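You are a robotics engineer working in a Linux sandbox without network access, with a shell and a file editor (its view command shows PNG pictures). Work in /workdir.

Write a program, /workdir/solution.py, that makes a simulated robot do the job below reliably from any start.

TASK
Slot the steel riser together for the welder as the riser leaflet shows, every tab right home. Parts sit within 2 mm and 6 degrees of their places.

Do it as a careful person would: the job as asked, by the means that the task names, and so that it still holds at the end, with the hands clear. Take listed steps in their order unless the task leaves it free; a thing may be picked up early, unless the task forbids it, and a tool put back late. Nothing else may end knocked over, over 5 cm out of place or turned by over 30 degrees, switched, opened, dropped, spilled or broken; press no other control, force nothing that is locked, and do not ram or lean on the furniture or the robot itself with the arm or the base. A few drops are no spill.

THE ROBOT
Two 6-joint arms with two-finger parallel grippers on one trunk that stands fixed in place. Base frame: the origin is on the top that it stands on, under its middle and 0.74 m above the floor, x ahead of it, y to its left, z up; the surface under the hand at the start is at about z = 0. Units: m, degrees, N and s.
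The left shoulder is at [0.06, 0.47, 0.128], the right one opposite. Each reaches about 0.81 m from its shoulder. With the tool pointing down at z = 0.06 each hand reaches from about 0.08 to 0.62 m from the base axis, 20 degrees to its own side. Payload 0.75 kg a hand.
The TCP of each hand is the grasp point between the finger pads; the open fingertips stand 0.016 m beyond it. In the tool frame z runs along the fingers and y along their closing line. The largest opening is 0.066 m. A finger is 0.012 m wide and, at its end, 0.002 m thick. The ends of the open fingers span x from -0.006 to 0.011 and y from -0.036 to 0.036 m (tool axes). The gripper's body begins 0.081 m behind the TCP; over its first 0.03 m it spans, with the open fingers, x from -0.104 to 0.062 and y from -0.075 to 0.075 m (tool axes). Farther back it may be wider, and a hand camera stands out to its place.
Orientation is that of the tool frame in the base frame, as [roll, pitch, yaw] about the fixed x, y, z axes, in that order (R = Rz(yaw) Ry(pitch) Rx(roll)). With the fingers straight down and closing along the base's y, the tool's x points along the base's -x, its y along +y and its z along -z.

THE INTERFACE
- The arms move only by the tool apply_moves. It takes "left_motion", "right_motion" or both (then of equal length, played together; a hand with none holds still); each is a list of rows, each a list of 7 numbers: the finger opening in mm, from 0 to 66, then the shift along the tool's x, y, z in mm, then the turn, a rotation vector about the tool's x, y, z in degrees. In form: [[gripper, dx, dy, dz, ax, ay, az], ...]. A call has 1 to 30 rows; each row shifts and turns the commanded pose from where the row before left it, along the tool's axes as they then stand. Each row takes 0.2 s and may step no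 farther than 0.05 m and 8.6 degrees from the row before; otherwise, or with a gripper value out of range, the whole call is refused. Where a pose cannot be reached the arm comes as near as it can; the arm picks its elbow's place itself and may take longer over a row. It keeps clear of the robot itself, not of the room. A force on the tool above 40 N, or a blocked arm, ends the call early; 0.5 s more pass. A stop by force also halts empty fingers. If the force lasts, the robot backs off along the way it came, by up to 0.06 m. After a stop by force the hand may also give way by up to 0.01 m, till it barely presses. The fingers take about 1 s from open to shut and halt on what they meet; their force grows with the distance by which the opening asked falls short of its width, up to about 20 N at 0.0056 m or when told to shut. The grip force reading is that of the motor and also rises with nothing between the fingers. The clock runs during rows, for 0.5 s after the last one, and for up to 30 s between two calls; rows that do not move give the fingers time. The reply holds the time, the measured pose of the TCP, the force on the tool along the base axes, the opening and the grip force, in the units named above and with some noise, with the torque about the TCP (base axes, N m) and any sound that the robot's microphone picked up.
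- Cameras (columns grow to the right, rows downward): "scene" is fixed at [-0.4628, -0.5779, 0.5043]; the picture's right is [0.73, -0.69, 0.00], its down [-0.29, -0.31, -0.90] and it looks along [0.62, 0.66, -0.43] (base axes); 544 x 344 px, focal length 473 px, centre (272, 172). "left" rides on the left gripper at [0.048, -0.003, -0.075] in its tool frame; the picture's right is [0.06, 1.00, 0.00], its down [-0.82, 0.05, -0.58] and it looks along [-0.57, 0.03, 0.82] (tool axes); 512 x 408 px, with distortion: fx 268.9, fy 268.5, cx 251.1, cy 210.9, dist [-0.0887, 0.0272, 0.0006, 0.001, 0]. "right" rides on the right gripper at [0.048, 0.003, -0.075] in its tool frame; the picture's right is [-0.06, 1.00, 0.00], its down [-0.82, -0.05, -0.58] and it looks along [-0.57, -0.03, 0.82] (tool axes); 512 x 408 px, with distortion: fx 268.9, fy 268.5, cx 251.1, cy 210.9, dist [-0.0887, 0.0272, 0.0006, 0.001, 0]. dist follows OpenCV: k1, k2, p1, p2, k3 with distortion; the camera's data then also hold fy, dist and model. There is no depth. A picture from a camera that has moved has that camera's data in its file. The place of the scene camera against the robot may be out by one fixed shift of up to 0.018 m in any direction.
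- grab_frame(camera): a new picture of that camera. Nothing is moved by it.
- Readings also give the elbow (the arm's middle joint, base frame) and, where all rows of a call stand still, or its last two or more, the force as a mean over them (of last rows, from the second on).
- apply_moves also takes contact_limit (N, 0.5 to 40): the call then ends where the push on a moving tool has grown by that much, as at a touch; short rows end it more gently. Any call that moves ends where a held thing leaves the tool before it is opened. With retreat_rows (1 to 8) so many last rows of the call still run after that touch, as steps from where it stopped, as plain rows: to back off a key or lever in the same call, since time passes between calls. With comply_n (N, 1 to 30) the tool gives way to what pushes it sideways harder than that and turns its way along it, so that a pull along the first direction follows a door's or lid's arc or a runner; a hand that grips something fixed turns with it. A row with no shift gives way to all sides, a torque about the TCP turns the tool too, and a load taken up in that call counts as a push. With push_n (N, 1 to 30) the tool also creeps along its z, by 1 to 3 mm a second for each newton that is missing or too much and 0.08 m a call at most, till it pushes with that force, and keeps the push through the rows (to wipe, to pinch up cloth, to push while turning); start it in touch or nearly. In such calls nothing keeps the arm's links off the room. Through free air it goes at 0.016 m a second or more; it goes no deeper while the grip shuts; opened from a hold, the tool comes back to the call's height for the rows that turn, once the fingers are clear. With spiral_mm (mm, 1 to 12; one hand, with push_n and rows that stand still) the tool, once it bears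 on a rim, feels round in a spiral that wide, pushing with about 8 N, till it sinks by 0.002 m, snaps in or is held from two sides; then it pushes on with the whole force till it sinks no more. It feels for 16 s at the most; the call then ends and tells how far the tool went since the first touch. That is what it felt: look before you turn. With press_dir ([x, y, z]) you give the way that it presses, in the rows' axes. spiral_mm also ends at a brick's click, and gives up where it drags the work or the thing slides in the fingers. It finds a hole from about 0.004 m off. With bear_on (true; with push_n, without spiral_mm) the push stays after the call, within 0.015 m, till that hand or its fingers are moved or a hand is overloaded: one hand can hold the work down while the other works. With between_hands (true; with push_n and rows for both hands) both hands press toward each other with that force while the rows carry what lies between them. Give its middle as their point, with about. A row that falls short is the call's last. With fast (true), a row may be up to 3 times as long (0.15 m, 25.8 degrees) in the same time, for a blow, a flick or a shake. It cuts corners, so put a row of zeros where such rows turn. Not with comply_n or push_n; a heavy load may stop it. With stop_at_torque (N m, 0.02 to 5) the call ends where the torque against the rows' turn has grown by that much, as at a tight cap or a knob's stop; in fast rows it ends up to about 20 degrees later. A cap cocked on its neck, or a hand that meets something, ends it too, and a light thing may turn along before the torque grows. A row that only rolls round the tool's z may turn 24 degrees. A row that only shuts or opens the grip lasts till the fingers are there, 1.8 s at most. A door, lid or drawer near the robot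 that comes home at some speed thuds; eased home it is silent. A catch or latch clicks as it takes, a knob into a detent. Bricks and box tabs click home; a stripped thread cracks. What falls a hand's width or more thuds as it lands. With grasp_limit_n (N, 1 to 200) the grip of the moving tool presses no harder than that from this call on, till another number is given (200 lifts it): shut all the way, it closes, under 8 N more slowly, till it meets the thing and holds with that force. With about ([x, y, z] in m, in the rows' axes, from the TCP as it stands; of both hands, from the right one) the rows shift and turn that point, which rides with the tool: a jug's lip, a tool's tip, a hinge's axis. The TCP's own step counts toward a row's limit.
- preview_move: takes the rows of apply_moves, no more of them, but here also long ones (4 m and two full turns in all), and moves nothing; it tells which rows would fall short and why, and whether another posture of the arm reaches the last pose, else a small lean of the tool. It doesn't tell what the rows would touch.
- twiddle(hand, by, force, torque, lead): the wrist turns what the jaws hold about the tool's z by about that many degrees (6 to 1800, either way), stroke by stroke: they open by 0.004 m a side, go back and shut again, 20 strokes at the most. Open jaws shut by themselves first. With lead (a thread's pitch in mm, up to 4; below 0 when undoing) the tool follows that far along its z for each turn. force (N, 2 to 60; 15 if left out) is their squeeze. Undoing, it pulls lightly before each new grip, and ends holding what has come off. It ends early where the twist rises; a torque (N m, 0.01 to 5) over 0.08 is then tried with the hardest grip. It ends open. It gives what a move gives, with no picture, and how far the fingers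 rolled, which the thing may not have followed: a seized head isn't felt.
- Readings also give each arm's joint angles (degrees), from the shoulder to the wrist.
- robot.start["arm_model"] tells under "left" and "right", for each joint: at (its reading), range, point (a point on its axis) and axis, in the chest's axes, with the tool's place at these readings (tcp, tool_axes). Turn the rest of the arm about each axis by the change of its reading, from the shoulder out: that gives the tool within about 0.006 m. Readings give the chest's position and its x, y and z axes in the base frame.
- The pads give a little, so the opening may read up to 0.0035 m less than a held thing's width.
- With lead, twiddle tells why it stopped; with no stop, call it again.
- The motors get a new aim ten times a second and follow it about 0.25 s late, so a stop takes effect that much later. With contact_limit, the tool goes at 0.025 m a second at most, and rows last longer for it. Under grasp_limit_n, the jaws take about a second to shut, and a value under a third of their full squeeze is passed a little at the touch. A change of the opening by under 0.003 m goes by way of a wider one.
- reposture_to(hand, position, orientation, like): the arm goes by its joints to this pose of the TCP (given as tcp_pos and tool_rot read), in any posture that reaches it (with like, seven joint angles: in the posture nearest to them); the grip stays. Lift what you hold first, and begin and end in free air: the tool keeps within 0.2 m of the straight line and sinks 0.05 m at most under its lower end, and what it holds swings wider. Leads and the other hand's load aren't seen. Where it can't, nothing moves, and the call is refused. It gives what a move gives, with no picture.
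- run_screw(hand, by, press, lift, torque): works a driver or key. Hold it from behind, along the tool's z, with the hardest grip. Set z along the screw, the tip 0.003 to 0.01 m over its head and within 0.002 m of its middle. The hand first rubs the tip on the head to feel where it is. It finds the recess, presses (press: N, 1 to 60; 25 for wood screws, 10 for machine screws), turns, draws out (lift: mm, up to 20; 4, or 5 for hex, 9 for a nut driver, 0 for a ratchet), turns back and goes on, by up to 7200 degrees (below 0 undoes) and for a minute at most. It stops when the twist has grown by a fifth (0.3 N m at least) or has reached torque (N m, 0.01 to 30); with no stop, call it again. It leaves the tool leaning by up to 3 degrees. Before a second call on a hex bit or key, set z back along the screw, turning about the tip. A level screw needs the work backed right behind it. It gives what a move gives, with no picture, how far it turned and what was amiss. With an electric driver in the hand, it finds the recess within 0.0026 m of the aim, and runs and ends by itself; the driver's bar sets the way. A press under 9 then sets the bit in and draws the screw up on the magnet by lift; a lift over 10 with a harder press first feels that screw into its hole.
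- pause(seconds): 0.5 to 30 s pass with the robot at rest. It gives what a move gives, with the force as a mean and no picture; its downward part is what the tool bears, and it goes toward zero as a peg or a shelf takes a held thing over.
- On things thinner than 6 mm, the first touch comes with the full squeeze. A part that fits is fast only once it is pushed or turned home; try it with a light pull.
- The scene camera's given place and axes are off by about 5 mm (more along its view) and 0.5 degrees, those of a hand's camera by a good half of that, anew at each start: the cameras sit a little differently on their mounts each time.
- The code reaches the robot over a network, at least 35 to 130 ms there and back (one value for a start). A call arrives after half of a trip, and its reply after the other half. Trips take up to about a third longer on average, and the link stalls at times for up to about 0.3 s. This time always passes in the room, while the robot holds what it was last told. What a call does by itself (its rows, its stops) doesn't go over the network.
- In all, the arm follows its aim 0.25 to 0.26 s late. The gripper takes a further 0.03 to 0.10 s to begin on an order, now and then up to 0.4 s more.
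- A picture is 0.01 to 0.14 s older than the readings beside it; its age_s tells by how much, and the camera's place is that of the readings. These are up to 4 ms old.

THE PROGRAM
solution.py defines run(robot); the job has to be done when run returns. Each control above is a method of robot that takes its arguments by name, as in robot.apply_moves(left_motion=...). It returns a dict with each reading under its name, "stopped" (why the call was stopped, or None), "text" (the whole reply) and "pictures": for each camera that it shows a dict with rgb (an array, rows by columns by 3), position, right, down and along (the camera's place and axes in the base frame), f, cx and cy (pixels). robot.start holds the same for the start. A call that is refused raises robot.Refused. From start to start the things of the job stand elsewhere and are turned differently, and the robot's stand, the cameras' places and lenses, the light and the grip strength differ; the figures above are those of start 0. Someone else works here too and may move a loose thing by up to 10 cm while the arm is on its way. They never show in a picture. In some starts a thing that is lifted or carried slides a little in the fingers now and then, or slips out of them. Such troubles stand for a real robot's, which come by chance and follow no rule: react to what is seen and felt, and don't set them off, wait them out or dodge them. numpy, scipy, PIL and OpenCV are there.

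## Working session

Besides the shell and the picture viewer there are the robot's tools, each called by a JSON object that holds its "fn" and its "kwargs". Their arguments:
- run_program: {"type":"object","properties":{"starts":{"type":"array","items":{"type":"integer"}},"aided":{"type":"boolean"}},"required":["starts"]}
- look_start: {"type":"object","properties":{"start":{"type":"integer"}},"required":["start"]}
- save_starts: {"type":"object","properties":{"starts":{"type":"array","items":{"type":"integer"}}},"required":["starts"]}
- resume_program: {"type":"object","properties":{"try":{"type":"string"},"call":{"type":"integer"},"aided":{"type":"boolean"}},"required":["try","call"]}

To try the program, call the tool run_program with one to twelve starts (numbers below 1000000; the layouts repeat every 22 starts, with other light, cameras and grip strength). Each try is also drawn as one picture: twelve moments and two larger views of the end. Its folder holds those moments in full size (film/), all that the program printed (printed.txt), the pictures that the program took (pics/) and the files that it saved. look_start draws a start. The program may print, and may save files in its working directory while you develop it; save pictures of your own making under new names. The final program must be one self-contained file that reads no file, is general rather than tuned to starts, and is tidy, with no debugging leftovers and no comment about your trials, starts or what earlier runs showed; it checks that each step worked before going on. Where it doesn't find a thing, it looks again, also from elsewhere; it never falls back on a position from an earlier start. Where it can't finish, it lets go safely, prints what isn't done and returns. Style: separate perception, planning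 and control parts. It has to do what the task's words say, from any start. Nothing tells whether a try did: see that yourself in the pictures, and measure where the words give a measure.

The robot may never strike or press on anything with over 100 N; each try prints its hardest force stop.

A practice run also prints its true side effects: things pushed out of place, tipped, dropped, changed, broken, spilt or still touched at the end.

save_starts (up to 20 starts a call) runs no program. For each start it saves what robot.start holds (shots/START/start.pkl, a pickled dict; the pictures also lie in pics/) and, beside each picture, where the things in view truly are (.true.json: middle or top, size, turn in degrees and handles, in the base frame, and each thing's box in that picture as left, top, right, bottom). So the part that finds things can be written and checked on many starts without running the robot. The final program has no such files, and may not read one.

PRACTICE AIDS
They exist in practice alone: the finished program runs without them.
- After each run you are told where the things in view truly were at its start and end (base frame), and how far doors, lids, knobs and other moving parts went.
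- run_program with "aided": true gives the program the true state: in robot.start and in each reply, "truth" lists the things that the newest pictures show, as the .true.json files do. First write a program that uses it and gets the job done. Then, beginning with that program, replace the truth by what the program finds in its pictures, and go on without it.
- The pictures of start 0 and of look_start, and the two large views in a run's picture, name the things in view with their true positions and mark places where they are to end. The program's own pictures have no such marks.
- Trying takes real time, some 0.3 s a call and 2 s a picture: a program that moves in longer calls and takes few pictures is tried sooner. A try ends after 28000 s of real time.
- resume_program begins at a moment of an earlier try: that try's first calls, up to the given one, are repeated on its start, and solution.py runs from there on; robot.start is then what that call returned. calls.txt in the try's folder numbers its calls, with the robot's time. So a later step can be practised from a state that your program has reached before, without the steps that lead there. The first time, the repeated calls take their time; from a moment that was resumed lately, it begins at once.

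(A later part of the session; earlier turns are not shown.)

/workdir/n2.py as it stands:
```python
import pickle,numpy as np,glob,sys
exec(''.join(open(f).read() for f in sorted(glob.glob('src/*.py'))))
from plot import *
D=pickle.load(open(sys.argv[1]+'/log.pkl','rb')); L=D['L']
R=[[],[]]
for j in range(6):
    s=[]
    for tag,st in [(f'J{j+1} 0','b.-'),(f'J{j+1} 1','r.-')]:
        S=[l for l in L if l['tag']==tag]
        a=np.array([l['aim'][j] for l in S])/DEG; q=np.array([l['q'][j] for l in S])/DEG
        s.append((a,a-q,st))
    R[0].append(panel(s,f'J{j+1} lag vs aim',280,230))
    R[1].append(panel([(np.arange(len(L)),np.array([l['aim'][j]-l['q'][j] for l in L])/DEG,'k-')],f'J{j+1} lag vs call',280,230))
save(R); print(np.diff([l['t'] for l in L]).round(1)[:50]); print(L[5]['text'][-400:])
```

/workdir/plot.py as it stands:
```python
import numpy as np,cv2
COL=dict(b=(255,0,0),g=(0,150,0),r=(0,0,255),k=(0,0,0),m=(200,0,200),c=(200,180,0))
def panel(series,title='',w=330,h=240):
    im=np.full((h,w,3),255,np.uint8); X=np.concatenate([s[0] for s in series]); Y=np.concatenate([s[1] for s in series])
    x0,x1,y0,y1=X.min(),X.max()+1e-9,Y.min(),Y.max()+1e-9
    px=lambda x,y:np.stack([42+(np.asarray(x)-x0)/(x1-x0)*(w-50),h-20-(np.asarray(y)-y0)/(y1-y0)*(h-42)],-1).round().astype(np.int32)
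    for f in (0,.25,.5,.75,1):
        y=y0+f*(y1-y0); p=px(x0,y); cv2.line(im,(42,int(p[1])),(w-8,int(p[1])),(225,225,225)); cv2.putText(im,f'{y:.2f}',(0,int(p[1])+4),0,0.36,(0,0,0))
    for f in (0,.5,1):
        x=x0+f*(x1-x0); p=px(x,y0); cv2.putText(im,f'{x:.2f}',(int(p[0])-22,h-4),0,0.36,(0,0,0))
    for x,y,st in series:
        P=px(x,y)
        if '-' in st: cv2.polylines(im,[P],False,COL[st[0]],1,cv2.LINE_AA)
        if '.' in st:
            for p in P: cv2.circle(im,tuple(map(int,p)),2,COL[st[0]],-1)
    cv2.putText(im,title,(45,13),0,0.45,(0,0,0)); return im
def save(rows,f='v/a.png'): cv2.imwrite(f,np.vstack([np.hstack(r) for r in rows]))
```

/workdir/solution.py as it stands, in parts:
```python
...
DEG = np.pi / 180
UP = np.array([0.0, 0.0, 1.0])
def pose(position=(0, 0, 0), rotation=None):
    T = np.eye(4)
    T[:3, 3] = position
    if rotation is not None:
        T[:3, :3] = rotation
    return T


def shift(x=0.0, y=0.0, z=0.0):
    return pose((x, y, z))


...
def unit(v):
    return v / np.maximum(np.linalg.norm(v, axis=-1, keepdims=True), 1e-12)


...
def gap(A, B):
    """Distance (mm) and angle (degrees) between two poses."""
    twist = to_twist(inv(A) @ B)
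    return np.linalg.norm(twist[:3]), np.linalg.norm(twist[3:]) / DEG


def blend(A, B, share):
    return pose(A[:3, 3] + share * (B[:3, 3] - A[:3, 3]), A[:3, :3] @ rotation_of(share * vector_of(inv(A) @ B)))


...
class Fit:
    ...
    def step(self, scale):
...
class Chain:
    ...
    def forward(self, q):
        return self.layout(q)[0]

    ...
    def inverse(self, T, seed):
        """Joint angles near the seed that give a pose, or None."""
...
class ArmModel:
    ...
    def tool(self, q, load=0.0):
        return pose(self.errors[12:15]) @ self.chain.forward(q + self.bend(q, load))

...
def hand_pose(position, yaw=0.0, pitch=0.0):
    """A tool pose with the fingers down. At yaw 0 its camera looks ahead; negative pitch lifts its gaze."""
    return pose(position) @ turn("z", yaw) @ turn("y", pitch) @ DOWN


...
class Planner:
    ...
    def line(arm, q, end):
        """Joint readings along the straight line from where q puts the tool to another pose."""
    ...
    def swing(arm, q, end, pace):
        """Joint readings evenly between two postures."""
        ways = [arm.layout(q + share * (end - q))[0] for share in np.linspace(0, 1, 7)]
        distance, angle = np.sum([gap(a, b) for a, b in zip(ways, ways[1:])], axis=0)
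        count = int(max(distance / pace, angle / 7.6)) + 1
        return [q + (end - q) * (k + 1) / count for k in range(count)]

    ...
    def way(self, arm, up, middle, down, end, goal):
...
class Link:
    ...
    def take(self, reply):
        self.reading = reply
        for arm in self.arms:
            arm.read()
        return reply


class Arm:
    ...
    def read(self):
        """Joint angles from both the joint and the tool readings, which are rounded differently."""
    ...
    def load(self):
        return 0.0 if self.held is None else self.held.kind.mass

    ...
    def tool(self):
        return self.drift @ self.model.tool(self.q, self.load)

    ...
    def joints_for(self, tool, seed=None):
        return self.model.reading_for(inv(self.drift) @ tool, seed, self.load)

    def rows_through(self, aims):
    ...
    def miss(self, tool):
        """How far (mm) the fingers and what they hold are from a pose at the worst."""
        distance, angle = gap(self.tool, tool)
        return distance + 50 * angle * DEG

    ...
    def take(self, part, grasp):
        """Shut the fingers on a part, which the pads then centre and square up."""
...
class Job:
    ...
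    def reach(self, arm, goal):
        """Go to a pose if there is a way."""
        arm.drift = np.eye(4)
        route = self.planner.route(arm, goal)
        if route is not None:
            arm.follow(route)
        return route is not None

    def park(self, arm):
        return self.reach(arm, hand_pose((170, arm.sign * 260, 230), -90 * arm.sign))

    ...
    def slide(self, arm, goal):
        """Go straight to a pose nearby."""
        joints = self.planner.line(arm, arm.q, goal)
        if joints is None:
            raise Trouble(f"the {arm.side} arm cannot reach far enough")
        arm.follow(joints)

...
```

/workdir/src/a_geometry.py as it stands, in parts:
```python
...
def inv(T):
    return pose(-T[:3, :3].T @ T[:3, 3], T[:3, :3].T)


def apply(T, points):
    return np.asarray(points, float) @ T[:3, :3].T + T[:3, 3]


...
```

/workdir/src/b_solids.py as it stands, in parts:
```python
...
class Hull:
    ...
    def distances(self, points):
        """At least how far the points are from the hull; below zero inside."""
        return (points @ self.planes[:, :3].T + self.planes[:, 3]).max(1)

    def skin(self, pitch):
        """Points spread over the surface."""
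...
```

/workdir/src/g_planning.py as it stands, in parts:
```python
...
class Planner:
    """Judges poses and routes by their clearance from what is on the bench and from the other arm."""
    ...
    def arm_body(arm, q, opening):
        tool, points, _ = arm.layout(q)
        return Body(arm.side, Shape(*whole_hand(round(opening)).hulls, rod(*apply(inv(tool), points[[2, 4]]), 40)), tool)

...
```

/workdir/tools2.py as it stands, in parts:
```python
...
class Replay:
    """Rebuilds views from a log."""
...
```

{"fn": "run_program", "kwargs": {"starts": [1], "aided": true}}

```text
start 1: the program ran to its end; ended at 208 s after 265 calls; force stops 0; side effects: none; picture: runs/016_start1/film.png
truly, at the start (base frame, m): cheek plate middle [0.141, 0.346, 0.045], turned -23.0 degrees; cross web middle [0.105, 0.262, 0.04], turned -23.0 degrees; tabbed gusset middle [0.125, -0.109, 0.034], turned -3.0 degrees; short bush middle [0.352, -0.298, 0.011], turned -31.0 degrees; cheek plate middle [0.123, 0.304, 0.045], turned -23.0 degrees; cross web middle [0.086, 0.22, 0.04], turned -23.0 degrees; tabbed gusset middle [0.122, -0.155, 0.034], turned -3.0 degrees; slotted top plate middle [0.186, -0.158, 0.021], turned -93.0 degrees; tall boss middle [-0.023, -0.172, 0.014], turned 29.0 degrees; brass pilot middle [0.253, 0.117, 0.02], turned -179.0 degrees; red guide post middle [0.436, -0.438, 0.043], turned -90.0 degrees; red guide post middle [0.436, -0.546, 0.043], turned -90.0 degrees; blue heel post middle [0.382, -0.492, 0.027], turned -90.0 degrees; blue heel post middle [0.328, -0.438, 0.027], turned -90.0 degrees; black rest button middle [0.328, -0.492, 0.023], turned -90.0 degrees; blue heel post middle [0.382, -0.546, 0.027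], turned -90.0 degrees
truly, at the end (base frame, m): cheek plate middle [0.141, 0.346, 0.045], turned -23.0 degrees; cross web middle [0.105, 0.262, 0.04], turned -23.0 degrees; tabbed gusset middle [0.125, -0.109, 0.034], turned -3.0 degrees; short bush middle [0.352, -0.298, 0.011], turned -31.0 degrees; cheek plate middle [0.123, 0.304, 0.045], turned -23.0 degrees; cross web middle [0.086, 0.22, 0.04], turned -23.0 degrees; tabbed gusset middle [0.122, -0.155, 0.034], turned -3.0 degrees; slotted top plate middle [0.186, -0.158, 0.021], turned -93.0 degrees; tall boss middle [-0.023, -0.172, 0.014], turned 29.0 degrees; brass pilot middle [0.253, 0.117, 0.02], turned -179.0 degrees; slotted sole plate middle [0.13, 0.05, 0.006], turned -90.0 degrees; riser leaflet middle [0.381, 0.091, 0.133], turned -90.0 degrees; bush rack middle [0.12, -0.17, 0.009], turned -93.0 degrees; plate rack middle [0.114, 0.283, 0.008], turned -113.0 degrees
```

```bash
cd /workdir && python n2.py runs/016_start1
```

```text
[0.7 0.8 0.8 0.7 0.8 0.8 0.7 0.8 0.8 0.7 0.8 0.8 0.7 0.8 1.  0.8 0.8 0.7
 0.8 0.7 0.8 0.8 0.7 0.8 0.8 0.7 0.8 0.8 0.7 0.8 0.8 0.7 0.8 0.8 0.7 0.8
 0.8 0.7 0.8 0.8 0.7 0.8 0.8 0.7 0.8 0.8 0.7 0.8 0.8 0.7]
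.3, -1.2, -93.1]
right_ft_force: [-3.7, -11.2, -2.3]
right_moment: [0.17, -0.13, 0.0]
right_width: 0.0661
right_gripper_force: 0.1
right_joint angles: [74.4, 30.8, 0.0, 66.0, -0.9, 84.2, -12.4]
right_elbow: [0.115, -0.2728, 0.3551]
right joints allow a turn about the tool's z of: [180.0, -160.0]
chest position: [0.0002, 0.0001, 0.128]
chest axes: [[1.0, 0.0, 0.0], [0.0, 1.0, 0.0], [0.0, 0.0, 1.0]]
```

View /workdir/v/a.png

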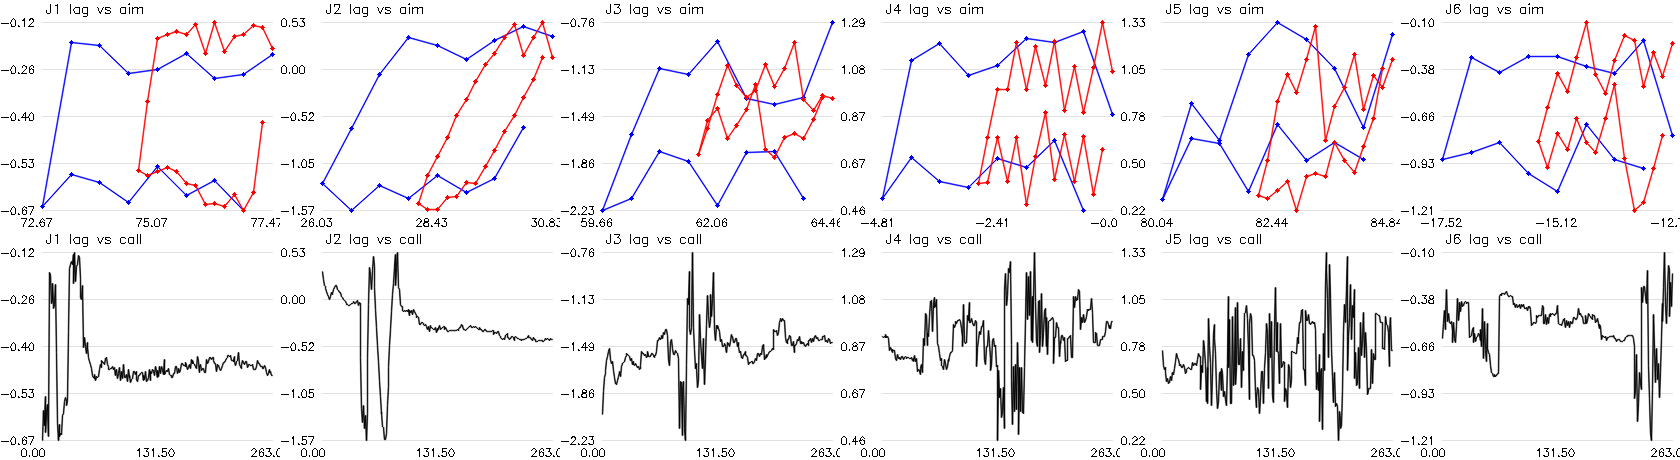

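```bash
cd /workdir && cat > ex7.py <<'EOF'


import pickle
class Fine:
    def __init__(s,arm,comply=True,hold=True,band=(0.17,0.6,0.42,0.17,0.2,0.2),share=0.9,rows=1,gain=1.0,adapt=0.5):
        s.arm=arm; s.comply=comply; s.hold=hold; s.band=np.array(band)*DEG; s.share=share; s.rows=rows; s.gain=gain; s.adapt=adapt
        s.edge=np.zeros(6); s.way=np.ones(6); s.fresh=np.zeros(6,bool)
    def raw(s,aims,comply):
        arm=s.arm; rows=arm.rows_through(aims)
        for k in range(0,len(rows),30):
            r=arm.link.take(arm.link.robot.apply_moves(**{arm.side+'_motion':rows[k:k+30]},**({'comply_n':30} if comply else {})))
            assert not r['stopped'],r['text']
        arm.aim=aims[-1]
    def follow(s,joints):
        arm=s.arm; middle=np.clip(s.edge-s.way*s.band,-1.5*DEG,1.5*DEG); aims=[]
        for last,q in zip([arm.q,*joints],joints):
            s.way=np.where(np.abs(q-last)>0.1*DEG,np.sign(q-last),s.way); aims.append(q+middle+s.way*s.band)
        s.raw(aims,False); s.edge=arm.aim-arm.q; s.fresh[:]=False
    def nudge(s,tool):
        arm=s.arm
        if s.hold and gap(arm.tool,tool)[1]<0.5: tool=pose(tool[:3,3],arm.tool[:3,:3])
        error,before,aim0=arm.joints_for(tool,arm.q)-arm.q,arm.q,arm.aim
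        want=np.sign(error)*(np.abs(error)>np.array([0.025,0.03,0.03,0.08,0.06,0.3])*DEG)
        lag=np.where(want==s.way,s.edge,s.edge-2*s.way*s.band*s.share)
        aim=np.where(want!=0,arm.q+s.gain*error+lag,arm.aim)
        s.raw([aim0+(aim-aim0)*(k+1)/s.rows for k in range(s.rows)],s.comply)
        moved,lag=arm.q-before,arm.aim-arm.q
        slid=(moved*want>np.minimum(0.5*np.abs(error),0.06*DEG))&(want!=0)
        width=(s.edge-lag)*s.way/2
        back=want==-s.way
        s.band=np.where(back&slid&s.fresh,s.band+s.adapt*(np.clip(width,0.5*s.band,1.5*s.band)-s.band),np.where(back&~slid,np.maximum(s.band,width/s.share),s.band))
        s.edge=np.where(slid|((want==s.way)&(width<0)),lag,s.edge); s.way=np.where(slid,want,s.way); s.fresh|=slid
class Old:
    def __init__(s,arm): s.arm=arm; s.follow=arm.follow; s.nudge=arm.nudge; s.band=np.zeros(6)
VARIANTS={'old':lambda a:Old(a),'comply':lambda a:Fine(a),'nohold':lambda a:Fine(a,hold=False),'plain':lambda a:Fine(a,comply=False),'rows2':lambda a:Fine(a,rows=2)}
def run(robot):
    job=Job(robot); L=[]
    seed=int(abs(robot.start['right_tcp_pos'][0])*1e4); rng=np.random.default_rng(seed)
    for arm in job.arms: job.slide(arm,shift(-60,0,20)@arm.tool); job.park(arm)
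    for arm in job.arms:
        ctl={n:f(arm) for n,f in VARIANTS.items()}
        for (x,y,yaw,pitch) in ((130,-40,90,0),(150,110,90,-20),(110,30,10,0)):
            at=hand_pose((x,-y*arm.sign,125),-yaw*arm.sign,pitch); offs=rng.normal(size=(3,3))*[1,1,0.5]
            for name,c in ctl.items():
                def creep(phase,tool,step):
                    start=arm.tool; n=int(np.ceil(arm.miss(tool)/step))
                    for k in range(n):
                        g=blend(start,tool,(k+1)/n); a0,q0=arm.aim,arm.q; c.nudge(g)
                        L.append(dict(v=name,phase=phase,k=k,last=k==n-1,e=arm.tool[:3,3]-g[:3,3],ang=gap(arm.tool,g)[1],band=c.band.copy(),side=arm.side,a0=a0,q0=q0,aim=arm.aim,q=arm.q,goal=arm.joints_for(g,arm.q)))
                up=arm.joints_for(shift(20,arm.sign*30,90)@at); j=job.planner.swing(arm,arm.q,up,40); j+=job.planner.line(arm,up,shift(0,0,35)@at); c.follow(j)
                g=pose(offs[0])@at; creep('A',shift(0,0,11)@g,8)
                g=pose(0.8*offs[1])@g; creep('B',shift(0,0,3)@g,2.8)
                g=pose(0.4*offs[2])@g; creep('C',shift(0,0,-1.5)@g,2.3)
                creep('D',shift(0,0,-11)@g,3.3)
                creep('E',shift(0,0,15)@arm.tool,5.1)
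        arm.slack[:]=0; job.park(arm)
    pickle.dump(dict(L=L,start=dict(robot.start)),open('log.pkl','wb'))
EOF
cat src/*.py ex7.py > solution.py
cat > n4.py <<'EOF'
import pickle,numpy as np,glob,sys
np.set_printoptions(precision=2,suppress=True,linewidth=220,floatmode='fixed',sign=' ')
L=[l for f in glob.glob(f'runs/{sys.argv[1]}_start*/log.pkl') for l in pickle.load(open(f,'rb'))['L']]
for v in dict.fromkeys(l['v'] for l in L):
    s=v.ljust(8)
    for ph in dict.fromkeys(l['phase'] for l in L):
        e=np.array([l['e'] for l in L if l['v']==v and l['phase']==ph and (l['last'] or ph not in 'AB')])
        r=np.hypot(e[:,0],e[:,1]); s+=f" {ph}: xy {np.sqrt((r**2).mean()):.2f} max {r.max():.1f} z {np.sqrt((e[:,2]**2).mean()):.2f} |"
    print(s,'ang %.2f'%np.mean([l['ang'] for l in L if l['v']==v]))
    print('         band',np.mean([l['band'] for l in L if l['v']==v],0)*180/np.pi,'joint err',np.sqrt(np.mean([(l['goal']-l['q'])**2 for l in L if l['v']==v and l['phase'] in 'BCD'],0))*180/np.pi)
EOF
```

```text
(no output)
```

{"fn": "run_program", "kwargs": {"starts": [1,4,7], "aided": true}}

```text
start 1: the program crashed; ended at 83 s after 87 calls; force stops 1, the hardest at 40 N; side effects: none; picture: runs/017_start1/film.png
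truly, at the start (base frame, m): cheek plate middle [0.141, 0.346, 0.045], turned -23.0 degrees; cross web middle [0.105, 0.262, 0.04], turned -23.0 degrees; tabbed gusset middle [0.125, -0.109, 0.034], turned -3.0 degrees; short bush middle [0.352, -0.298, 0.011], turned -31.0 degrees; cheek plate middle [0.123, 0.304, 0.045], turned -23.0 degrees; cross web middle [0.086, 0.22, 0.04], turned -23.0 degrees; tabbed gusset middle [0.122, -0.155, 0.034], turned -3.0 degrees; slotted top plate middle [0.186, -0.158, 0.021], turned -93.0 degrees; tall boss middle [-0.023, -0.172, 0.014], turned 29.0 degrees; brass pilot middle [0.253, 0.117, 0.02], turned -179.0 degrees; red guide post middle [0.436, -0.438, 0.043], turned -90.0 degrees; red guide post middle [0.436, -0.546, 0.043], turned -90.0 degrees; blue heel post middle [0.382, -0.492, 0.027], turned -90.0 degrees; blue heel post middle [0.328, -0.438, 0.027], turned -90.0 degrees; black rest button middle [0.328, -0.492, 0.023], turned -90.0 degrees; blue heel post middle [0.382, -0.546, 0.027], turned -90.0 degrees
truly, at the end (base frame, m): cheek plate middle [0.141, 0.346, 0.045], turned -23.0 degrees; cross web middle [0.105, 0.262, 0.04], turned -23.0 degrees; tabbed gusset middle [0.125, -0.109, 0.034], turned -3.0 degrees; short bush middle [0.352, -0.298, 0.011], turned -31.0 degrees; cheek plate middle [0.123, 0.304, 0.045], turned -23.0 degrees; cross web middle [0.086, 0.22, 0.04], turned -23.0 degrees; tabbed gusset middle [0.122, -0.155, 0.034], turned -3.0 degrees; slotted top plate middle [0.186, -0.158, 0.021], turned -93.0 degrees; tall boss middle [-0.023, -0.172, 0.014], turned 29.0 degrees; brass pilot middle [0.253, 0.117, 0.02], turned -179.0 degrees; bush rack middle [0.12, -0.17, 0.009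], turned -93.0 degrees; slotted sole plate middle [0.13, 0.05, 0.006], turned -90.0 degrees; riser leaflet middle [0.381, 0.091, 0.133], turned -90.0 degrees; black rest button middle [0.274, -0.438, 0.023], turned -90.0 degrees; blue heel post middle [0.328, -0.438, 0.027], turned -90.0 degrees; brass locating pin middle [0.274, -0.492, 0.03], turned -90.0 degrees
Traceback (most recent call last):
  File "solution.py", line 1795, in run
    up=arm.joints_for(shift(20,arm.sign*30,90)@at); j=job.planner.swing(arm,arm.q,up,40); j+=job.planner.line(arm,up,shift(0,0,35)@at); c.follow(j)
                                                                                                                                        ~~~~~~~~^^^
  File "solution.py", line 1483, in follow
    self.send(aims)
    ~~~~~~~~~^^^^^^
  File "solution.py", line 1470, in send
    raise Trouble(f"the {self.side} arm was stopped ({reply['stopped'] or 'out of reach'})")
<run_path>.Trouble: the left arm was stopped (stopped in row 7 (left hand): the force on the tool passed its limit at 40 N (the readings are from after the stop); the commanded pose is now the measured one)

start 4: the program crashed; ended at 90 s after 95 calls; force stops 1, the hardest at 40 N; side effects: none; picture: runs/017_start4/film.png
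truly, at the start (base frame, m): cheek plate middle [0.139, 0.34, 0.045], turned 12.0 degrees; cross web middle [0.159, 0.25, 0.04], turned 12.0 degrees; tabbed gusset middle [0.102, -0.111, 0.034], turned 1.0 degrees; short bush middle [0.018, 0.219, 0.011], turned -52.0 degrees; cheek plate middle [0.149, 0.295, 0.045], turned 12.0 degrees; cross web middle [0.168, 0.205, 0.04], turned 12.0 degrees; tabbed gusset middle [0.103, -0.157, 0.034], turned 1.0 degrees; short bush middle [-0.001, -0.294, 0.011], turned 72.0 degrees; slotted top plate middle [0.167, -0.157, 0.021], turned -89.0 degrees; tall boss middle [0.241, -0.186, 0.014], turned -67.0 degrees; brass pilot middle [0.236, 0.028, 0.02], turned 152.0 degrees; riser leaflet middle [0.386, 0.018, 0.133], turned -92.0 degrees; plate rack middle [0.154, 0.272, 0.008], turned -78.0 degrees; slotted sole plate middle [0.13, 0.05, 0.006], turned -90.0 degrees; bush rack middle [0.101, -0.173, 0.009], turned -89.0 degrees; blue heel post middle [0.328, -0.438, 0.027], turned -90.0 degrees
truly, at the end (base frame, m): cheek plate middle [0.139, 0.34, 0.045], turned 12.0 degrees; cross web middle [0.159, 0.25, 0.04], turned 12.0 degrees; tabbed gusset middle [0.102, -0.111, 0.034], turned 1.0 degrees; short bush middle [0.018, 0.219, 0.011], turned -52.0 degrees; cheek plate middle [0.149, 0.295, 0.045], turned 12.0 degrees; cross web middle [0.168, 0.205, 0.04], turned 12.0 degrees; tabbed gusset middle [0.103, -0.157, 0.034], turned 1.0 degrees; short bush middle [-0.001, -0.294, 0.011], turned 72.0 degrees; slotted top plate middle [0.167, -0.157, 0.021], turned -89.0 degrees; tall boss middle [0.241, -0.186, 0.014], turned -67.0 degrees; brass pilot middle [0.236, 0.028, 0.02], turned 152.0 degrees; bush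 rack middle [0.101, -0.173, 0.009], turned -89.0 degrees; slotted sole plate middle [0.13, 0.05, 0.006], turned -90.0 degrees; riser leaflet middle [0.386, 0.018, 0.133], turned -92.0 degrees; post rack middle [0.355, -0.492, 0.01], turned -90.0 degrees; plate rack middle [0.154, 0.272, 0.008], turned -78.0 degrees
Traceback (most recent call last):
  File "solution.py", line 1796, in run
    g=pose(offs[0])@at; creep('A',shift(0,0,11)@g,8)
                        ~~~~~^^^^^^^^^^^^^^^^^^^^^^^
  File "solution.py", line 1793, in creep
    g=blend(start,tool,(k+1)/n); a0,q0=arm.aim,arm.q; c.nudge(g)
                                                      ~~~~~~~^^^
  File "solution.py", line 1498, in nudge
    self.send([detour, aim] if small else [aim])
    ~~~~~~~~~^^^^^^^^^^^^^^^^^^^^^^^^^^^^^^^^^^^
  File "solution.py", line 1470, in send
    raise Trouble(f"the {self.side} arm was stopped ({reply['stopped'] or 'out of reach'})")
<run_path>.Trouble: the left arm was stopped (stopped in row 1 (left hand): the force on the tool passed its limit at 40 N (the readings are from after the stop) (hand on the other arm); the commanded pose is now the measured one)

start 7: the program crashed; ended at 91 s after 94 calls; force stops 1, the hardest at 40 N; side effects: none; picture: runs/017_start7/film.png
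truly, at the start (base frame, m): cheek plate middle [0.171, 0.334, 0.045], turned -8.0 degrees; cross web middle [0.158, 0.243, 0.04], turned -8.0 degrees; tabbed gusset middle [0.132, -0.113, 0.034], turned 0.0 degrees; short bush middle [-0.015, -0.3, 0.011], turned -6.0 degrees; cheek plate middle [0.165, 0.288, 0.045], turned -8.0 degrees; cross web middle [0.152, 0.197, 0.04], turned -8.0 degrees; tabbed gusset middle [0.132, -0.159, 0.034], turned 0.0 degrees; short bush middle [-0.018, -0.17, 0.011], turned -158.0 degrees; slotted top plate middle [0.196, -0.159, 0.021], turned -90.0 degrees; tall boss middle [0.169, -0.296, 0.015], turned 180.0 degrees; brass pilot middle [0.075, -0.342, 0.02], turned 153.0 degrees; riser leaflet middle [0.362, 0.073, 0.133], turned -93.0 degrees; slotted sole plate middle [0.13, 0.05, 0.006], turned -90.0 degrees; plate rack middle [0.161, 0.266, 0.008], turned -98.0 degrees; bush rack middle [0.13, -0.175, 0.009], turned -90.0 degrees; black rest button middle [0.274, -0.438, 0.023], turned -90.0 degrees
truly, at the end (base frame, m): cheek plate middle [0.171, 0.334, 0.045], turned -8.0 degrees; cross web middle [0.158, 0.243, 0.04], turned -8.0 degrees; tabbed gusset middle [0.132, -0.113, 0.034], turned 0.0 degrees; short bush middle [-0.015, -0.3, 0.011], turned -6.0 degrees; cheek plate middle [0.165, 0.288, 0.045], turned -8.0 degrees; cross web middle [0.152, 0.197, 0.04], turned -8.0 degrees; tabbed gusset middle [0.132, -0.159, 0.034], turned 0.0 degrees; short bush middle [-0.018, -0.17, 0.011], turned -158.0 degrees; slotted top plate middle [0.196, -0.159, 0.021], turned -90.0 degrees; tall boss middle [0.169, -0.296, 0.015], turned 180.0 degrees; brass pilot middle [0.075, -0.342, 0.02], turned 153.0 degrees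; bush rack middle [0.13, -0.175, 0.009], turned -90.0 degrees; slotted sole plate middle [0.13, 0.05, 0.006], turned -90.0 degrees; riser leaflet middle [0.362, 0.073, 0.133], turned -93.0 degrees; plate rack middle [0.161, 0.266, 0.008], turned -98.0 degrees
Traceback (most recent call last):
  File "solution.py", line 1795, in run
    up=arm.joints_for(shift(20,arm.sign*30,90)@at); j=job.planner.swing(arm,arm.q,up,40); j+=job.planner.line(arm,up,shift(0,0,35)@at); c.follow(j)
                                                                                                                                        ~~~~~~~~^^^
  File "solution.py", line 1483, in follow
    self.send(aims)
    ~~~~~~~~~^^^^^^
  File "solution.py", line 1470, in send
    raise Trouble(f"the {self.side} arm was stopped ({reply['stopped'] or 'out of reach'})")
<run_path>.Trouble: the left arm was stopped (stopped in row 7 (left hand): the force on the tool passed its limit at 40 N (the readings are from after the stop); the commanded pose is now the measured one)
```

```bash
cd /workdir && python n4.py 017
```

```text
(no output)
```

```bash
cd /workdir && cat > n5.py <<'EOF'
from tools2 import *
R=Replay('runs/013_start4')
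for a,e in zip(R.link.arms,R.D['errors']): a.model.errors=e
for side in ('left','right'):
    m=[m for m in R.moves if m['side']==side][-1]; R.arms[side].q=m['q']; print(side,m['tool'].round(2),m['w'])
l,r=R.arms['left'],R.arms['right']
A=Planner.arm_body(l,l.q,14); B=Planner.arm_body(r,r.q,66)
for i,h in enumerate(A.shape.hulls):
    print(i,[round(float(g.distances(apply(inv(B.pose)@A.pose,h.skin(6))).min())) for g in B.shape.hulls])
EOF
python n5.py; python - <<'EOF'
import cv2,numpy as np
a=cv2.imread('/workdir/runs/013_start4/film/11_494s.png'); b=cv2.imread('/workdir/runs/017_start4/film/'+sorted(__import__('os').listdir('/workdir/runs/017_start4/film'))[-1]); print(a.shape)
cv2.imwrite('/workdir/v/a.png',np.hstack([a,b]))
EOF
```

```text
left [[ -1.    -0.    -0.   130.86]
 [ -0.     1.     0.01  16.58]
 [  0.     0.01  -1.   124.9 ]
 [  0.     0.     0.     1.  ]] 13.6
right [[   0.06   -1.      0.01  169.18]
 [  -1.     -0.06    0.05 -150.7 ]
 [  -0.05   -0.01   -1.     96.77]
 [   0.      0.      0.      1.  ]] 66.0
0 [139, 139, 144, 141, 212, 73, 137, 186]
1 [91, 91, 101, 98, 169, 30, 94, 145]
2 [83, 83, 98, 95, 166, 27, 91, 133]
3 [50, 50, 65, 62, 133, -6, 58, 89]
4 [95, 121, 119, 116, 187, 48, 112, 123]
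5 [87, 84, 110, 107, 178, 40, 103, 129]
6 [77, 77, 101, 98, 169, 30, 94, 82]
7 [120, 120, 141, 135, 205, 69, 130, 106]
(400, 640, 3)
```

View /workdir/v/a.png

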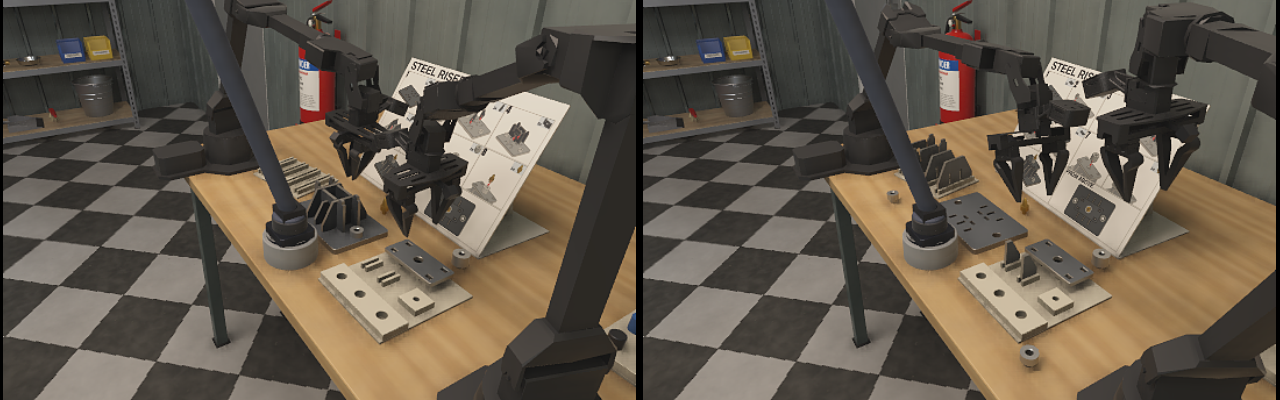

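```bash
cd /workdir && python - <<'EOF'
s=open('ex7.py').read()
s=s.replace("job.park(arm)\n    for","job.reach(arm,hand_pose((230,arm.sign*370,250),-30*arm.sign))\n    for").replace("arm.slack[:]=0; job.park(arm)","arm.slack[:]=0; assert job.reach(arm,hand_pose((230,arm.sign*370,250),-30*arm.sign))")
open('ex7.py','w').write(s)
EOF
cat src/*.py ex7.py > solution.py
```

```text
(no output)
```

{"fn": "run_program", "kwargs": {"starts": [1,4,7], "aided": true}}

```text
start 1: the program ran to its end; ended at 485 s after 535 calls; force stops 0; side effects: none; picture: runs/018_start1/film.png
truly, at the start (base frame, m): cheek plate middle [0.141, 0.346, 0.045], turned -23.0 degrees; cross web middle [0.105, 0.262, 0.04], turned -23.0 degrees; tabbed gusset middle [0.125, -0.109, 0.034], turned -3.0 degrees; short bush middle [0.352, -0.298, 0.011], turned -31.0 degrees; cheek plate middle [0.123, 0.304, 0.045], turned -23.0 degrees; cross web middle [0.086, 0.22, 0.04], turned -23.0 degrees; tabbed gusset middle [0.122, -0.155, 0.034], turned -3.0 degrees; slotted top plate middle [0.186, -0.158, 0.021], turned -93.0 degrees; tall boss middle [-0.023, -0.172, 0.014], turned 29.0 degrees; brass pilot middle [0.253, 0.117, 0.02], turned -179.0 degrees; red guide post middle [0.436, -0.438, 0.043], turned -90.0 degrees; red guide post middle [0.436, -0.546, 0.043], turned -90.0 degrees; blue heel post middle [0.382, -0.492, 0.027], turned -90.0 degrees; blue heel post middle [0.328, -0.438, 0.027], turned -90.0 degrees; black rest button middle [0.328, -0.492, 0.023], turned -90.0 degrees; blue heel post middle [0.382, -0.546, 0.027], turned -90.0 degrees
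truly, at the end (base frame, m): cheek plate middle [0.141, 0.346, 0.045], turned -23.0 degrees; cross web middle [0.105, 0.262, 0.04], turned -23.0 degrees; tabbed gusset middle [0.125, -0.109, 0.034], turned -3.0 degrees; short bush middle [0.352, -0.298, 0.011], turned -31.0 degrees; cheek plate middle [0.123, 0.304, 0.045], turned -23.0 degrees; cross web middle [0.086, 0.22, 0.04], turned -23.0 degrees; tabbed gusset middle [0.122, -0.155, 0.034], turned -3.0 degrees; short bush middle [0.168, -0.375, 0.011], turned 123.0 degrees; slotted top plate middle [0.186, -0.158, 0.021], turned -93.0 degrees; tall boss middle [-0.023, -0.172, 0.014], turned 29.0 degrees; brass pilot middle [0.253, 0.117, 0.02], turned -179.0 degrees; black rest button middle [0.274, -0.438, 0.023], turned -90.0 degrees; blue heel post middle [0.328, -0.438, 0.027], turned -90.0 degrees; brass locating pin middle [0.274, -0.492, 0.03], turned -90.0 degrees; black rest button middle [0.328, -0.492, 0.023], turned -90.0 degrees; plate rack middle [0.114, 0.283, 0.008], turned -113.0 degrees

start 4: the program ran to its end; ended at 483 s after 525 calls; force stops 0; side effects: none; picture: runs/018_start4/film.png
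truly, at the start (base frame, m): cheek plate middle [0.139, 0.34, 0.045], turned 12.0 degrees; cross web middle [0.159, 0.25, 0.04], turned 12.0 degrees; tabbed gusset middle [0.102, -0.111, 0.034], turned 1.0 degrees; short bush middle [0.018, 0.219, 0.011], turned -52.0 degrees; cheek plate middle [0.149, 0.295, 0.045], turned 12.0 degrees; cross web middle [0.168, 0.205, 0.04], turned 12.0 degrees; tabbed gusset middle [0.103, -0.157, 0.034], turned 1.0 degrees; short bush middle [-0.001, -0.294, 0.011], turned 72.0 degrees; slotted top plate middle [0.167, -0.157, 0.021], turned -89.0 degrees; tall boss middle [0.241, -0.186, 0.014], turned -67.0 degrees; brass pilot middle [0.236, 0.028, 0.02], turned 152.0 degrees; riser leaflet middle [0.386, 0.018, 0.133], turned -92.0 degrees; plate rack middle [0.154, 0.272, 0.008], turned -78.0 degrees; slotted sole plate middle [0.13, 0.05, 0.006], turned -90.0 degrees; bush rack middle [0.101, -0.173, 0.009], turned -89.0 degrees; blue heel post middle [0.328, -0.438, 0.027], turned -90.0 degrees
truly, at the end (base frame, m): cheek plate middle [0.139, 0.34, 0.045], turned 12.0 degrees; cross web middle [0.159, 0.25, 0.04], turned 12.0 degrees; tabbed gusset middle [0.102, -0.111, 0.034], turned 1.0 degrees; short bush middle [0.018, 0.219, 0.011], turned -52.0 degrees; cheek plate middle [0.149, 0.295, 0.045], turned 12.0 degrees; cross web middle [0.168, 0.205, 0.04], turned 12.0 degrees; tabbed gusset middle [0.103, -0.157, 0.034], turned 1.0 degrees; short bush middle [-0.001, -0.294, 0.011], turned 72.0 degrees; slotted top plate middle [0.167, -0.157, 0.021], turned -89.0 degrees; tall boss middle [0.241, -0.186, 0.014], turned -67.0 degrees; brass pilot middle [0.236, 0.028, 0.02], turned 152.0 degrees; black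 rest button middle [0.274, -0.438, 0.023], turned -90.0 degrees; blue heel post middle [0.328, -0.438, 0.027], turned -90.0 degrees; brass locating pin middle [0.274, -0.492, 0.03], turned -90.0 degrees; plate rack middle [0.154, 0.272, 0.008], turned -78.0 degrees; black rest button middle [0.328, -0.492, 0.023], turned -90.0 degrees

start 7: the program ran to its end; ended at 469 s after 507 calls; force stops 0; side effects: none; picture: runs/018_start7/film.png
truly, at the start (base frame, m): cheek plate middle [0.171, 0.334, 0.045], turned -8.0 degrees; cross web middle [0.158, 0.243, 0.04], turned -8.0 degrees; tabbed gusset middle [0.132, -0.113, 0.034], turned 0.0 degrees; short bush middle [-0.015, -0.3, 0.011], turned -6.0 degrees; cheek plate middle [0.165, 0.288, 0.045], turned -8.0 degrees; cross web middle [0.152, 0.197, 0.04], turned -8.0 degrees; tabbed gusset middle [0.132, -0.159, 0.034], turned 0.0 degrees; short bush middle [-0.018, -0.17, 0.011], turned -158.0 degrees; slotted top plate middle [0.196, -0.159, 0.021], turned -90.0 degrees; tall boss middle [0.169, -0.296, 0.015], turned 180.0 degrees; brass pilot middle [0.075, -0.342, 0.02], turned 153.0 degrees; riser leaflet middle [0.362, 0.073, 0.133], turned -93.0 degrees; slotted sole plate middle [0.13, 0.05, 0.006], turned -90.0 degrees; plate rack middle [0.161, 0.266, 0.008], turned -98.0 degrees; bush rack middle [0.13, -0.175, 0.009], turned -90.0 degrees; black rest button middle [0.274, -0.438, 0.023], turned -90.0 degrees
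truly, at the end (base frame, m): cheek plate middle [0.171, 0.334, 0.045], turned -8.0 degrees; cross web middle [0.158, 0.243, 0.04], turned -8.0 degrees; tabbed gusset middle [0.132, -0.113, 0.034], turned 0.0 degrees; short bush middle [-0.015, -0.3, 0.011], turned -6.0 degrees; cheek plate middle [0.165, 0.288, 0.045], turned -8.0 degrees; cross web middle [0.152, 0.197, 0.04], turned -8.0 degrees; tabbed gusset middle [0.132, -0.159, 0.034], turned 0.0 degrees; short bush middle [-0.018, -0.17, 0.011], turned -158.0 degrees; slotted top plate middle [0.196, -0.159, 0.021], turned -90.0 degrees; tall boss middle [0.169, -0.296, 0.015], turned 180.0 degrees; brass pilot middle [0.075, -0.342, 0.02], turned 153.0 degrees; black rest button middle [0.274, -0.438, 0.023], turned -90.0 degrees; blue heel post middle [0.328, -0.438, 0.027], turned -90.0 degrees; brass locating pin middle [0.274, -0.492, 0.03], turned -90.0 degrees; plate rack middle [0.161, 0.266, 0.008], turned -98.0 degrees; black rest button middle [0.328, -0.492, 0.023], turned -90.0 degrees
```

```bash
cd /workdir && python n4.py 018
```

```text
old      A: xy 0.79 max 1.6 z 1.50 | B: xy 0.74 max 1.6 z 1.57 | C: xy 0.75 max 2.0 z 1.27 | D: xy 0.82 max 2.2 z 1.59 | E: xy 0.91 max 2.0 z 3.27 | ang 0.26
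         band [ 0.00  0.00  0.00  0.00  0.00  0.00] joint err [ 0.07  0.14  0.21  0.11  0.24  0.16]
comply   A: xy 1.02 max 2.3 z 1.06 | B: xy 0.68 max 1.4 z 0.94 | C: xy 1.01 max 3.2 z 1.77 | D: xy 0.69 max 1.8 z 1.18 | E: xy 0.77 max 1.7 z 1.56 | ang 0.30
         band [ 0.18  0.82  0.43  0.21  0.20  0.22] joint err [ 0.09  0.16  0.31  0.15  0.31  0.23]
nohold   A: xy 0.83 max 1.9 z 1.29 | B: xy 0.68 max 1.3 z 1.02 | C: xy 0.78 max 2.7 z 1.06 | D: xy 0.74 max 2.5 z 1.39 | E: xy 0.99 max 2.6 z 1.91 | ang 0.27
         band [ 0.18  0.79  0.40  0.18  0.19  0.20] joint err [ 0.07  0.12  0.25  0.13  0.26  0.16]
plain    A: xy 1.01 max 2.0 z 0.77 | B: xy 0.69 max 1.5 z 1.12 | C: xy 0.86 max 2.2 z 1.16 | D: xy 0.91 max 2.2 z 1.33 | E: xy 1.21 max 4.9 z 1.93 | ang 0.30
         band [ 0.17  0.85  0.45  0.19  0.17  0.20] joint err [ 0.09  0.18  0.30  0.13  0.30  0.19]
rows2    A: xy 0.85 max 1.8 z 1.26 | B: xy 0.66 max 1.1 z 1.10 | C: xy 0.66 max 1.6 z 1.03 | D: xy 0.71 max 2.1 z 0.99 | E: xy 0.81 max 1.7 z 1.69 | ang 0.31
         band [ 0.16  0.84  0.42  0.19  0.17  0.20] joint err [ 0.08  0.15  0.30  0.16  0.30  0.22]
```

```bash
cd /workdir && python - <<'EOF'
s=open('ex7.py').read()
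a=s.index('class Old:'); b=s.index('def run(robot)')
s=s[:a]+'''class Cart(Fine):
    """translation-only feedback; base joint led across its dead band"""
    def __init__(s,arm,g=0.7,zone=0.0,tang=0.35,gz=0.5,**k):
        super().__init__(arm,hold=False,**k); s.g=g; s.zone=zone; s.last=None; s.tang=tang; s.gz=gz
    def follow(s,joints): super().follow(joints); s.last=None
    def nudge(s,tool):
        arm=s.arm; step=tool[:3,3]-arm.tool[:3,3]
        if s.last is None or step[2]>1.5:
            Fine.nudge(s,tool); s.last=tool; return
        out=unit((tool[:3,3]-arm.chain.points[0])*(1,1,0)); side=np.cross(UP,out); r=(tool[:3,3]-arm.chain.points[0])@out
        er,et=step@out,step@side
        planned=s.plan
        ez=step[2]-planned[2]
        move=UP*min(planned[2]+s.gz*ez,-0.8)+out*(planned@out+s.g*np.sign(er-planned@out)*max(abs(er-planned@out)-s.zone,0))
        want=np.sign(et*arm.chain.axes[0,2])*(abs(et)>s.tang); q0=arm.q[0]
        if want:
            lag=s.edge[0] if want==s.way[0] else s.edge[0]-2*s.way[0]*s.band[0]*s.share
            move=move+side*(0.9*et+(lag-(arm.aim[0]-arm.q[0]))*r*arm.chain.axes[0,2])
        s.raw([arm.chain.inverse(pose(move)@arm.chain.forward(arm.aim),arm.aim)],s.comply)
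        if want and ((arm.q[0]-q0)*want>0.03*DEG or want==s.way[0]): s.way[0]=want; s.edge[0]=arm.aim[0]-arm.q[0]
        s.edge[1:]=(arm.aim-arm.q)[1:]
VARIANTS={'nohold2':lambda a:Fine(a,hold=False,rows=2,gain=0.8),'cart.7':lambda a:Cart(a),'cart1':lambda a:Cart(a,g=1.0),'cart.4':lambda a:Cart(a,g=0.4),'cart0':lambda a:Cart(a,g=0.0,tang=9),'cartplain':lambda a:Cart(a,comply=False)}
'''+s[b:]
s=s.replace("a0,q0=arm.aim,arm.q; c.nudge(g)","a0,q0=arm.aim,arm.q; c.plan=(tool-start)[:3,3]/n*(0,0,1); c.nudge(g)")
s=s.replace("((130,-40,90,0),(150,110,90,-20),(110,30,10,0))","((130,-40,90,0),(150,110,90,-20),(110,30,10,0),(130,50,90,0),(160,-100,170,0))")
s=s.replace("band=(0.17,0.6,0.42,0.17,0.2,0.2)","band=(0.18,0.8,0.42,0.19,0.2,0.2)")
open('ex7.py','w').write(s)
EOF
cat src/*.py ex7.py > solution.py
cat > n4.py <<'EOF'
import pickle,numpy as np,glob,sys
np.set_printoptions(precision=2,suppress=True,linewidth=220,floatmode='fixed',sign=' ')
L=[l for f in glob.glob(f'runs/{sys.argv[1]}_start*/log.pkl') for l in pickle.load(open(f,'rb'))['L']]
for v in dict.fromkeys(l['v'] for l in L):
    s=v.ljust(9)
    for ph in dict.fromkeys(l['phase'] for l in L):
        e=np.array([l['e'] for l in L if l['v']==v and l['phase']==ph and (l['last'] or ph not in 'AB')])
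        r=np.hypot(e[:,0],e[:,1]); rms=np.sqrt((e**2).mean(0)); s+=f" {ph}: {rms[0]:.2f} {rms[1]:.2f} max {r.max():.1f} z {rms[2]:.1f} |"
    print(s,'ang %.2f'%np.mean([l['ang'] for l in L if l['v']==v]))
EOF
```

```text
(no output)
```

{"fn": "run_program", "kwargs": {"starts": [4], "aided": true}}

```text
start 4: the program ran to its end; ended at 980 s after 1099 calls; force stops 0; side effects: none; picture: runs/019_start4/film.png
truly, at the start (base frame, m): cheek plate middle [0.139, 0.34, 0.045], turned 12.0 degrees; cross web middle [0.159, 0.25, 0.04], turned 12.0 degrees; tabbed gusset middle [0.102, -0.111, 0.034], turned 1.0 degrees; short bush middle [0.018, 0.219, 0.011], turned -52.0 degrees; cheek plate middle [0.149, 0.295, 0.045], turned 12.0 degrees; cross web middle [0.168, 0.205, 0.04], turned 12.0 degrees; tabbed gusset middle [0.103, -0.157, 0.034], turned 1.0 degrees; short bush middle [-0.001, -0.294, 0.011], turned 72.0 degrees; slotted top plate middle [0.167, -0.157, 0.021], turned -89.0 degrees; tall boss middle [0.241, -0.186, 0.014], turned -67.0 degrees; brass pilot middle [0.236, 0.028, 0.02], turned 152.0 degrees; riser leaflet middle [0.386, 0.018, 0.133], turned -92.0 degrees; plate rack middle [0.154, 0.272, 0.008], turned -78.0 degrees; slotted sole plate middle [0.13, 0.05, 0.006], turned -90.0 degrees; bush rack middle [0.101, -0.173, 0.009], turned -89.0 degrees; blue heel post middle [0.328, -0.438, 0.027], turned -90.0 degrees
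truly, at the end (base frame, m): cheek plate middle [0.139, 0.34, 0.045], turned 12.0 degrees; cross web middle [0.159, 0.25, 0.04], turned 12.0 degrees; tabbed gusset middle [0.102, -0.111, 0.034], turned 1.0 degrees; short bush middle [0.018, 0.219, 0.011], turned -52.0 degrees; cheek plate middle [0.149, 0.295, 0.045], turned 12.0 degrees; cross web middle [0.168, 0.205, 0.04], turned 12.0 degrees; tabbed gusset middle [0.103, -0.157, 0.034], turned 1.0 degrees; short bush middle [-0.001, -0.294, 0.011], turned 72.0 degrees; slotted top plate middle [0.167, -0.157, 0.021], turned -89.0 degrees; tall boss middle [0.241, -0.186, 0.014], turned -67.0 degrees; brass pilot middle [0.236, 0.028, 0.02], turned 152.0 degrees; black rest button middle [0.274, -0.438, 0.023], turned -90.0 degrees; blue heel post middle [0.328, -0.438, 0.027], turned -90.0 degrees; brass locating pin middle [0.274, -0.492, 0.03], turned -90.0 degrees; black rest button middle [0.328, -0.492, 0.023], turned -90.0 degrees; plate rack middle [0.154, 0.272, 0.008], turned -78.0 degrees
```

```bash
cd /workdir && python n4.py 019
```

```text
nohold2   A: 0.50 0.43 max 1.2 z 2.4 | B: 0.75 0.16 max 1.5 z 0.7 | C: 0.58 0.40 max 1.4 z 1.1 | D: 0.46 0.39 max 1.4 z 1.2 | E: 0.56 0.46 max 1.3 z 2.0 | ang 0.21
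cart.7    A: 0.57 0.36 max 1.5 z 1.8 | B: 0.54 0.16 max 1.3 z 0.7 | C: 0.60 0.32 max 1.9 z 0.6 | D: 0.72 0.39 max 2.2 z 0.6 | E: 0.48 0.57 max 1.4 z 1.8 | ang 0.38
cart1     A: 0.42 0.37 max 0.8 z 1.8 | B: 0.34 0.35 max 0.8 z 0.4 | C: 0.42 0.37 max 1.3 z 1.0 | D: 0.24 0.44 max 1.0 z 0.9 | E: 0.51 0.59 max 2.0 z 1.5 | ang 0.37
cart.4    A: 0.60 0.87 max 1.7 z 1.2 | B: 0.42 0.35 max 1.1 z 1.1 | C: 0.39 0.42 max 1.2 z 0.5 | D: 0.27 0.37 max 0.9 z 0.8 | E: 0.51 0.68 max 2.5 z 2.0 | ang 0.40
cart0     A: 1.37 1.60 max 3.7 z 0.3 | B: 1.42 2.12 max 4.8 z 0.5 | C: 1.10 1.79 max 5.7 z 0.6 | D: 1.06 1.57 max 5.0 z 0.7 | E: 0.47 0.53 max 1.7 z 3.4 | ang 0.35
cartplain A: 0.74 0.65 max 2.6 z 1.4 | B: 0.94 0.42 max 2.2 z 1.8 | C: 0.85 0.39 max 2.6 z 1.0 | D: 0.66 0.50 max 2.0 z 0.8 | E: 0.54 0.50 max 2.0 z 2.1 | ang 0.46
```

```bash
cd /workdir && cat > n6.py <<'EOF'
import pickle,numpy as np,glob,sys
from plot import *
L=pickle.load(open('runs/019_start4/log.pkl','rb'))['L']; D=180/np.pi
rows=[]; 
S=[l for l in L if l['v'] in('cart.7','cart1','cart.4') and l['phase']!='E']
err=np.array([(l['goal']-l['q0'])[0] for l in S])*D; ask=np.array([(l['aim']-l['a0'])[0] for l in S])*D; mv=np.array([(l['q']-l['q0'])[0] for l in S])*D
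small=np.abs(err)<0.35; idle=np.abs(ask)<0.01
p1=panel([(err[small&~idle],mv[small&~idle],'b.'),(err[small&idle],mv[small&idle],'r.'),(np.array([-.3,.3]),np.array([-.3,.3]),'k-')],'J1 moved vs error',440,330)
p2=panel([(ask[small],mv[small],'b.')],'J1 moved vs asked',440,330)
S=[l for l in L if l['v']=='cart.7' and l['phase']!='E'][:70]
p3=panel([(np.arange(len(S)),np.array([(l['aim']-l['q'])[0] for l in S])*D,'b.-'),(np.arange(len(S)),np.array([(l['q']-l['goal'])[0] for l in S])*D,'r.-')],'lag (b), error (r)',700,330)
save([[p1,p2,p3]])
EOF
python n6.py
```

```text
(no output)
```

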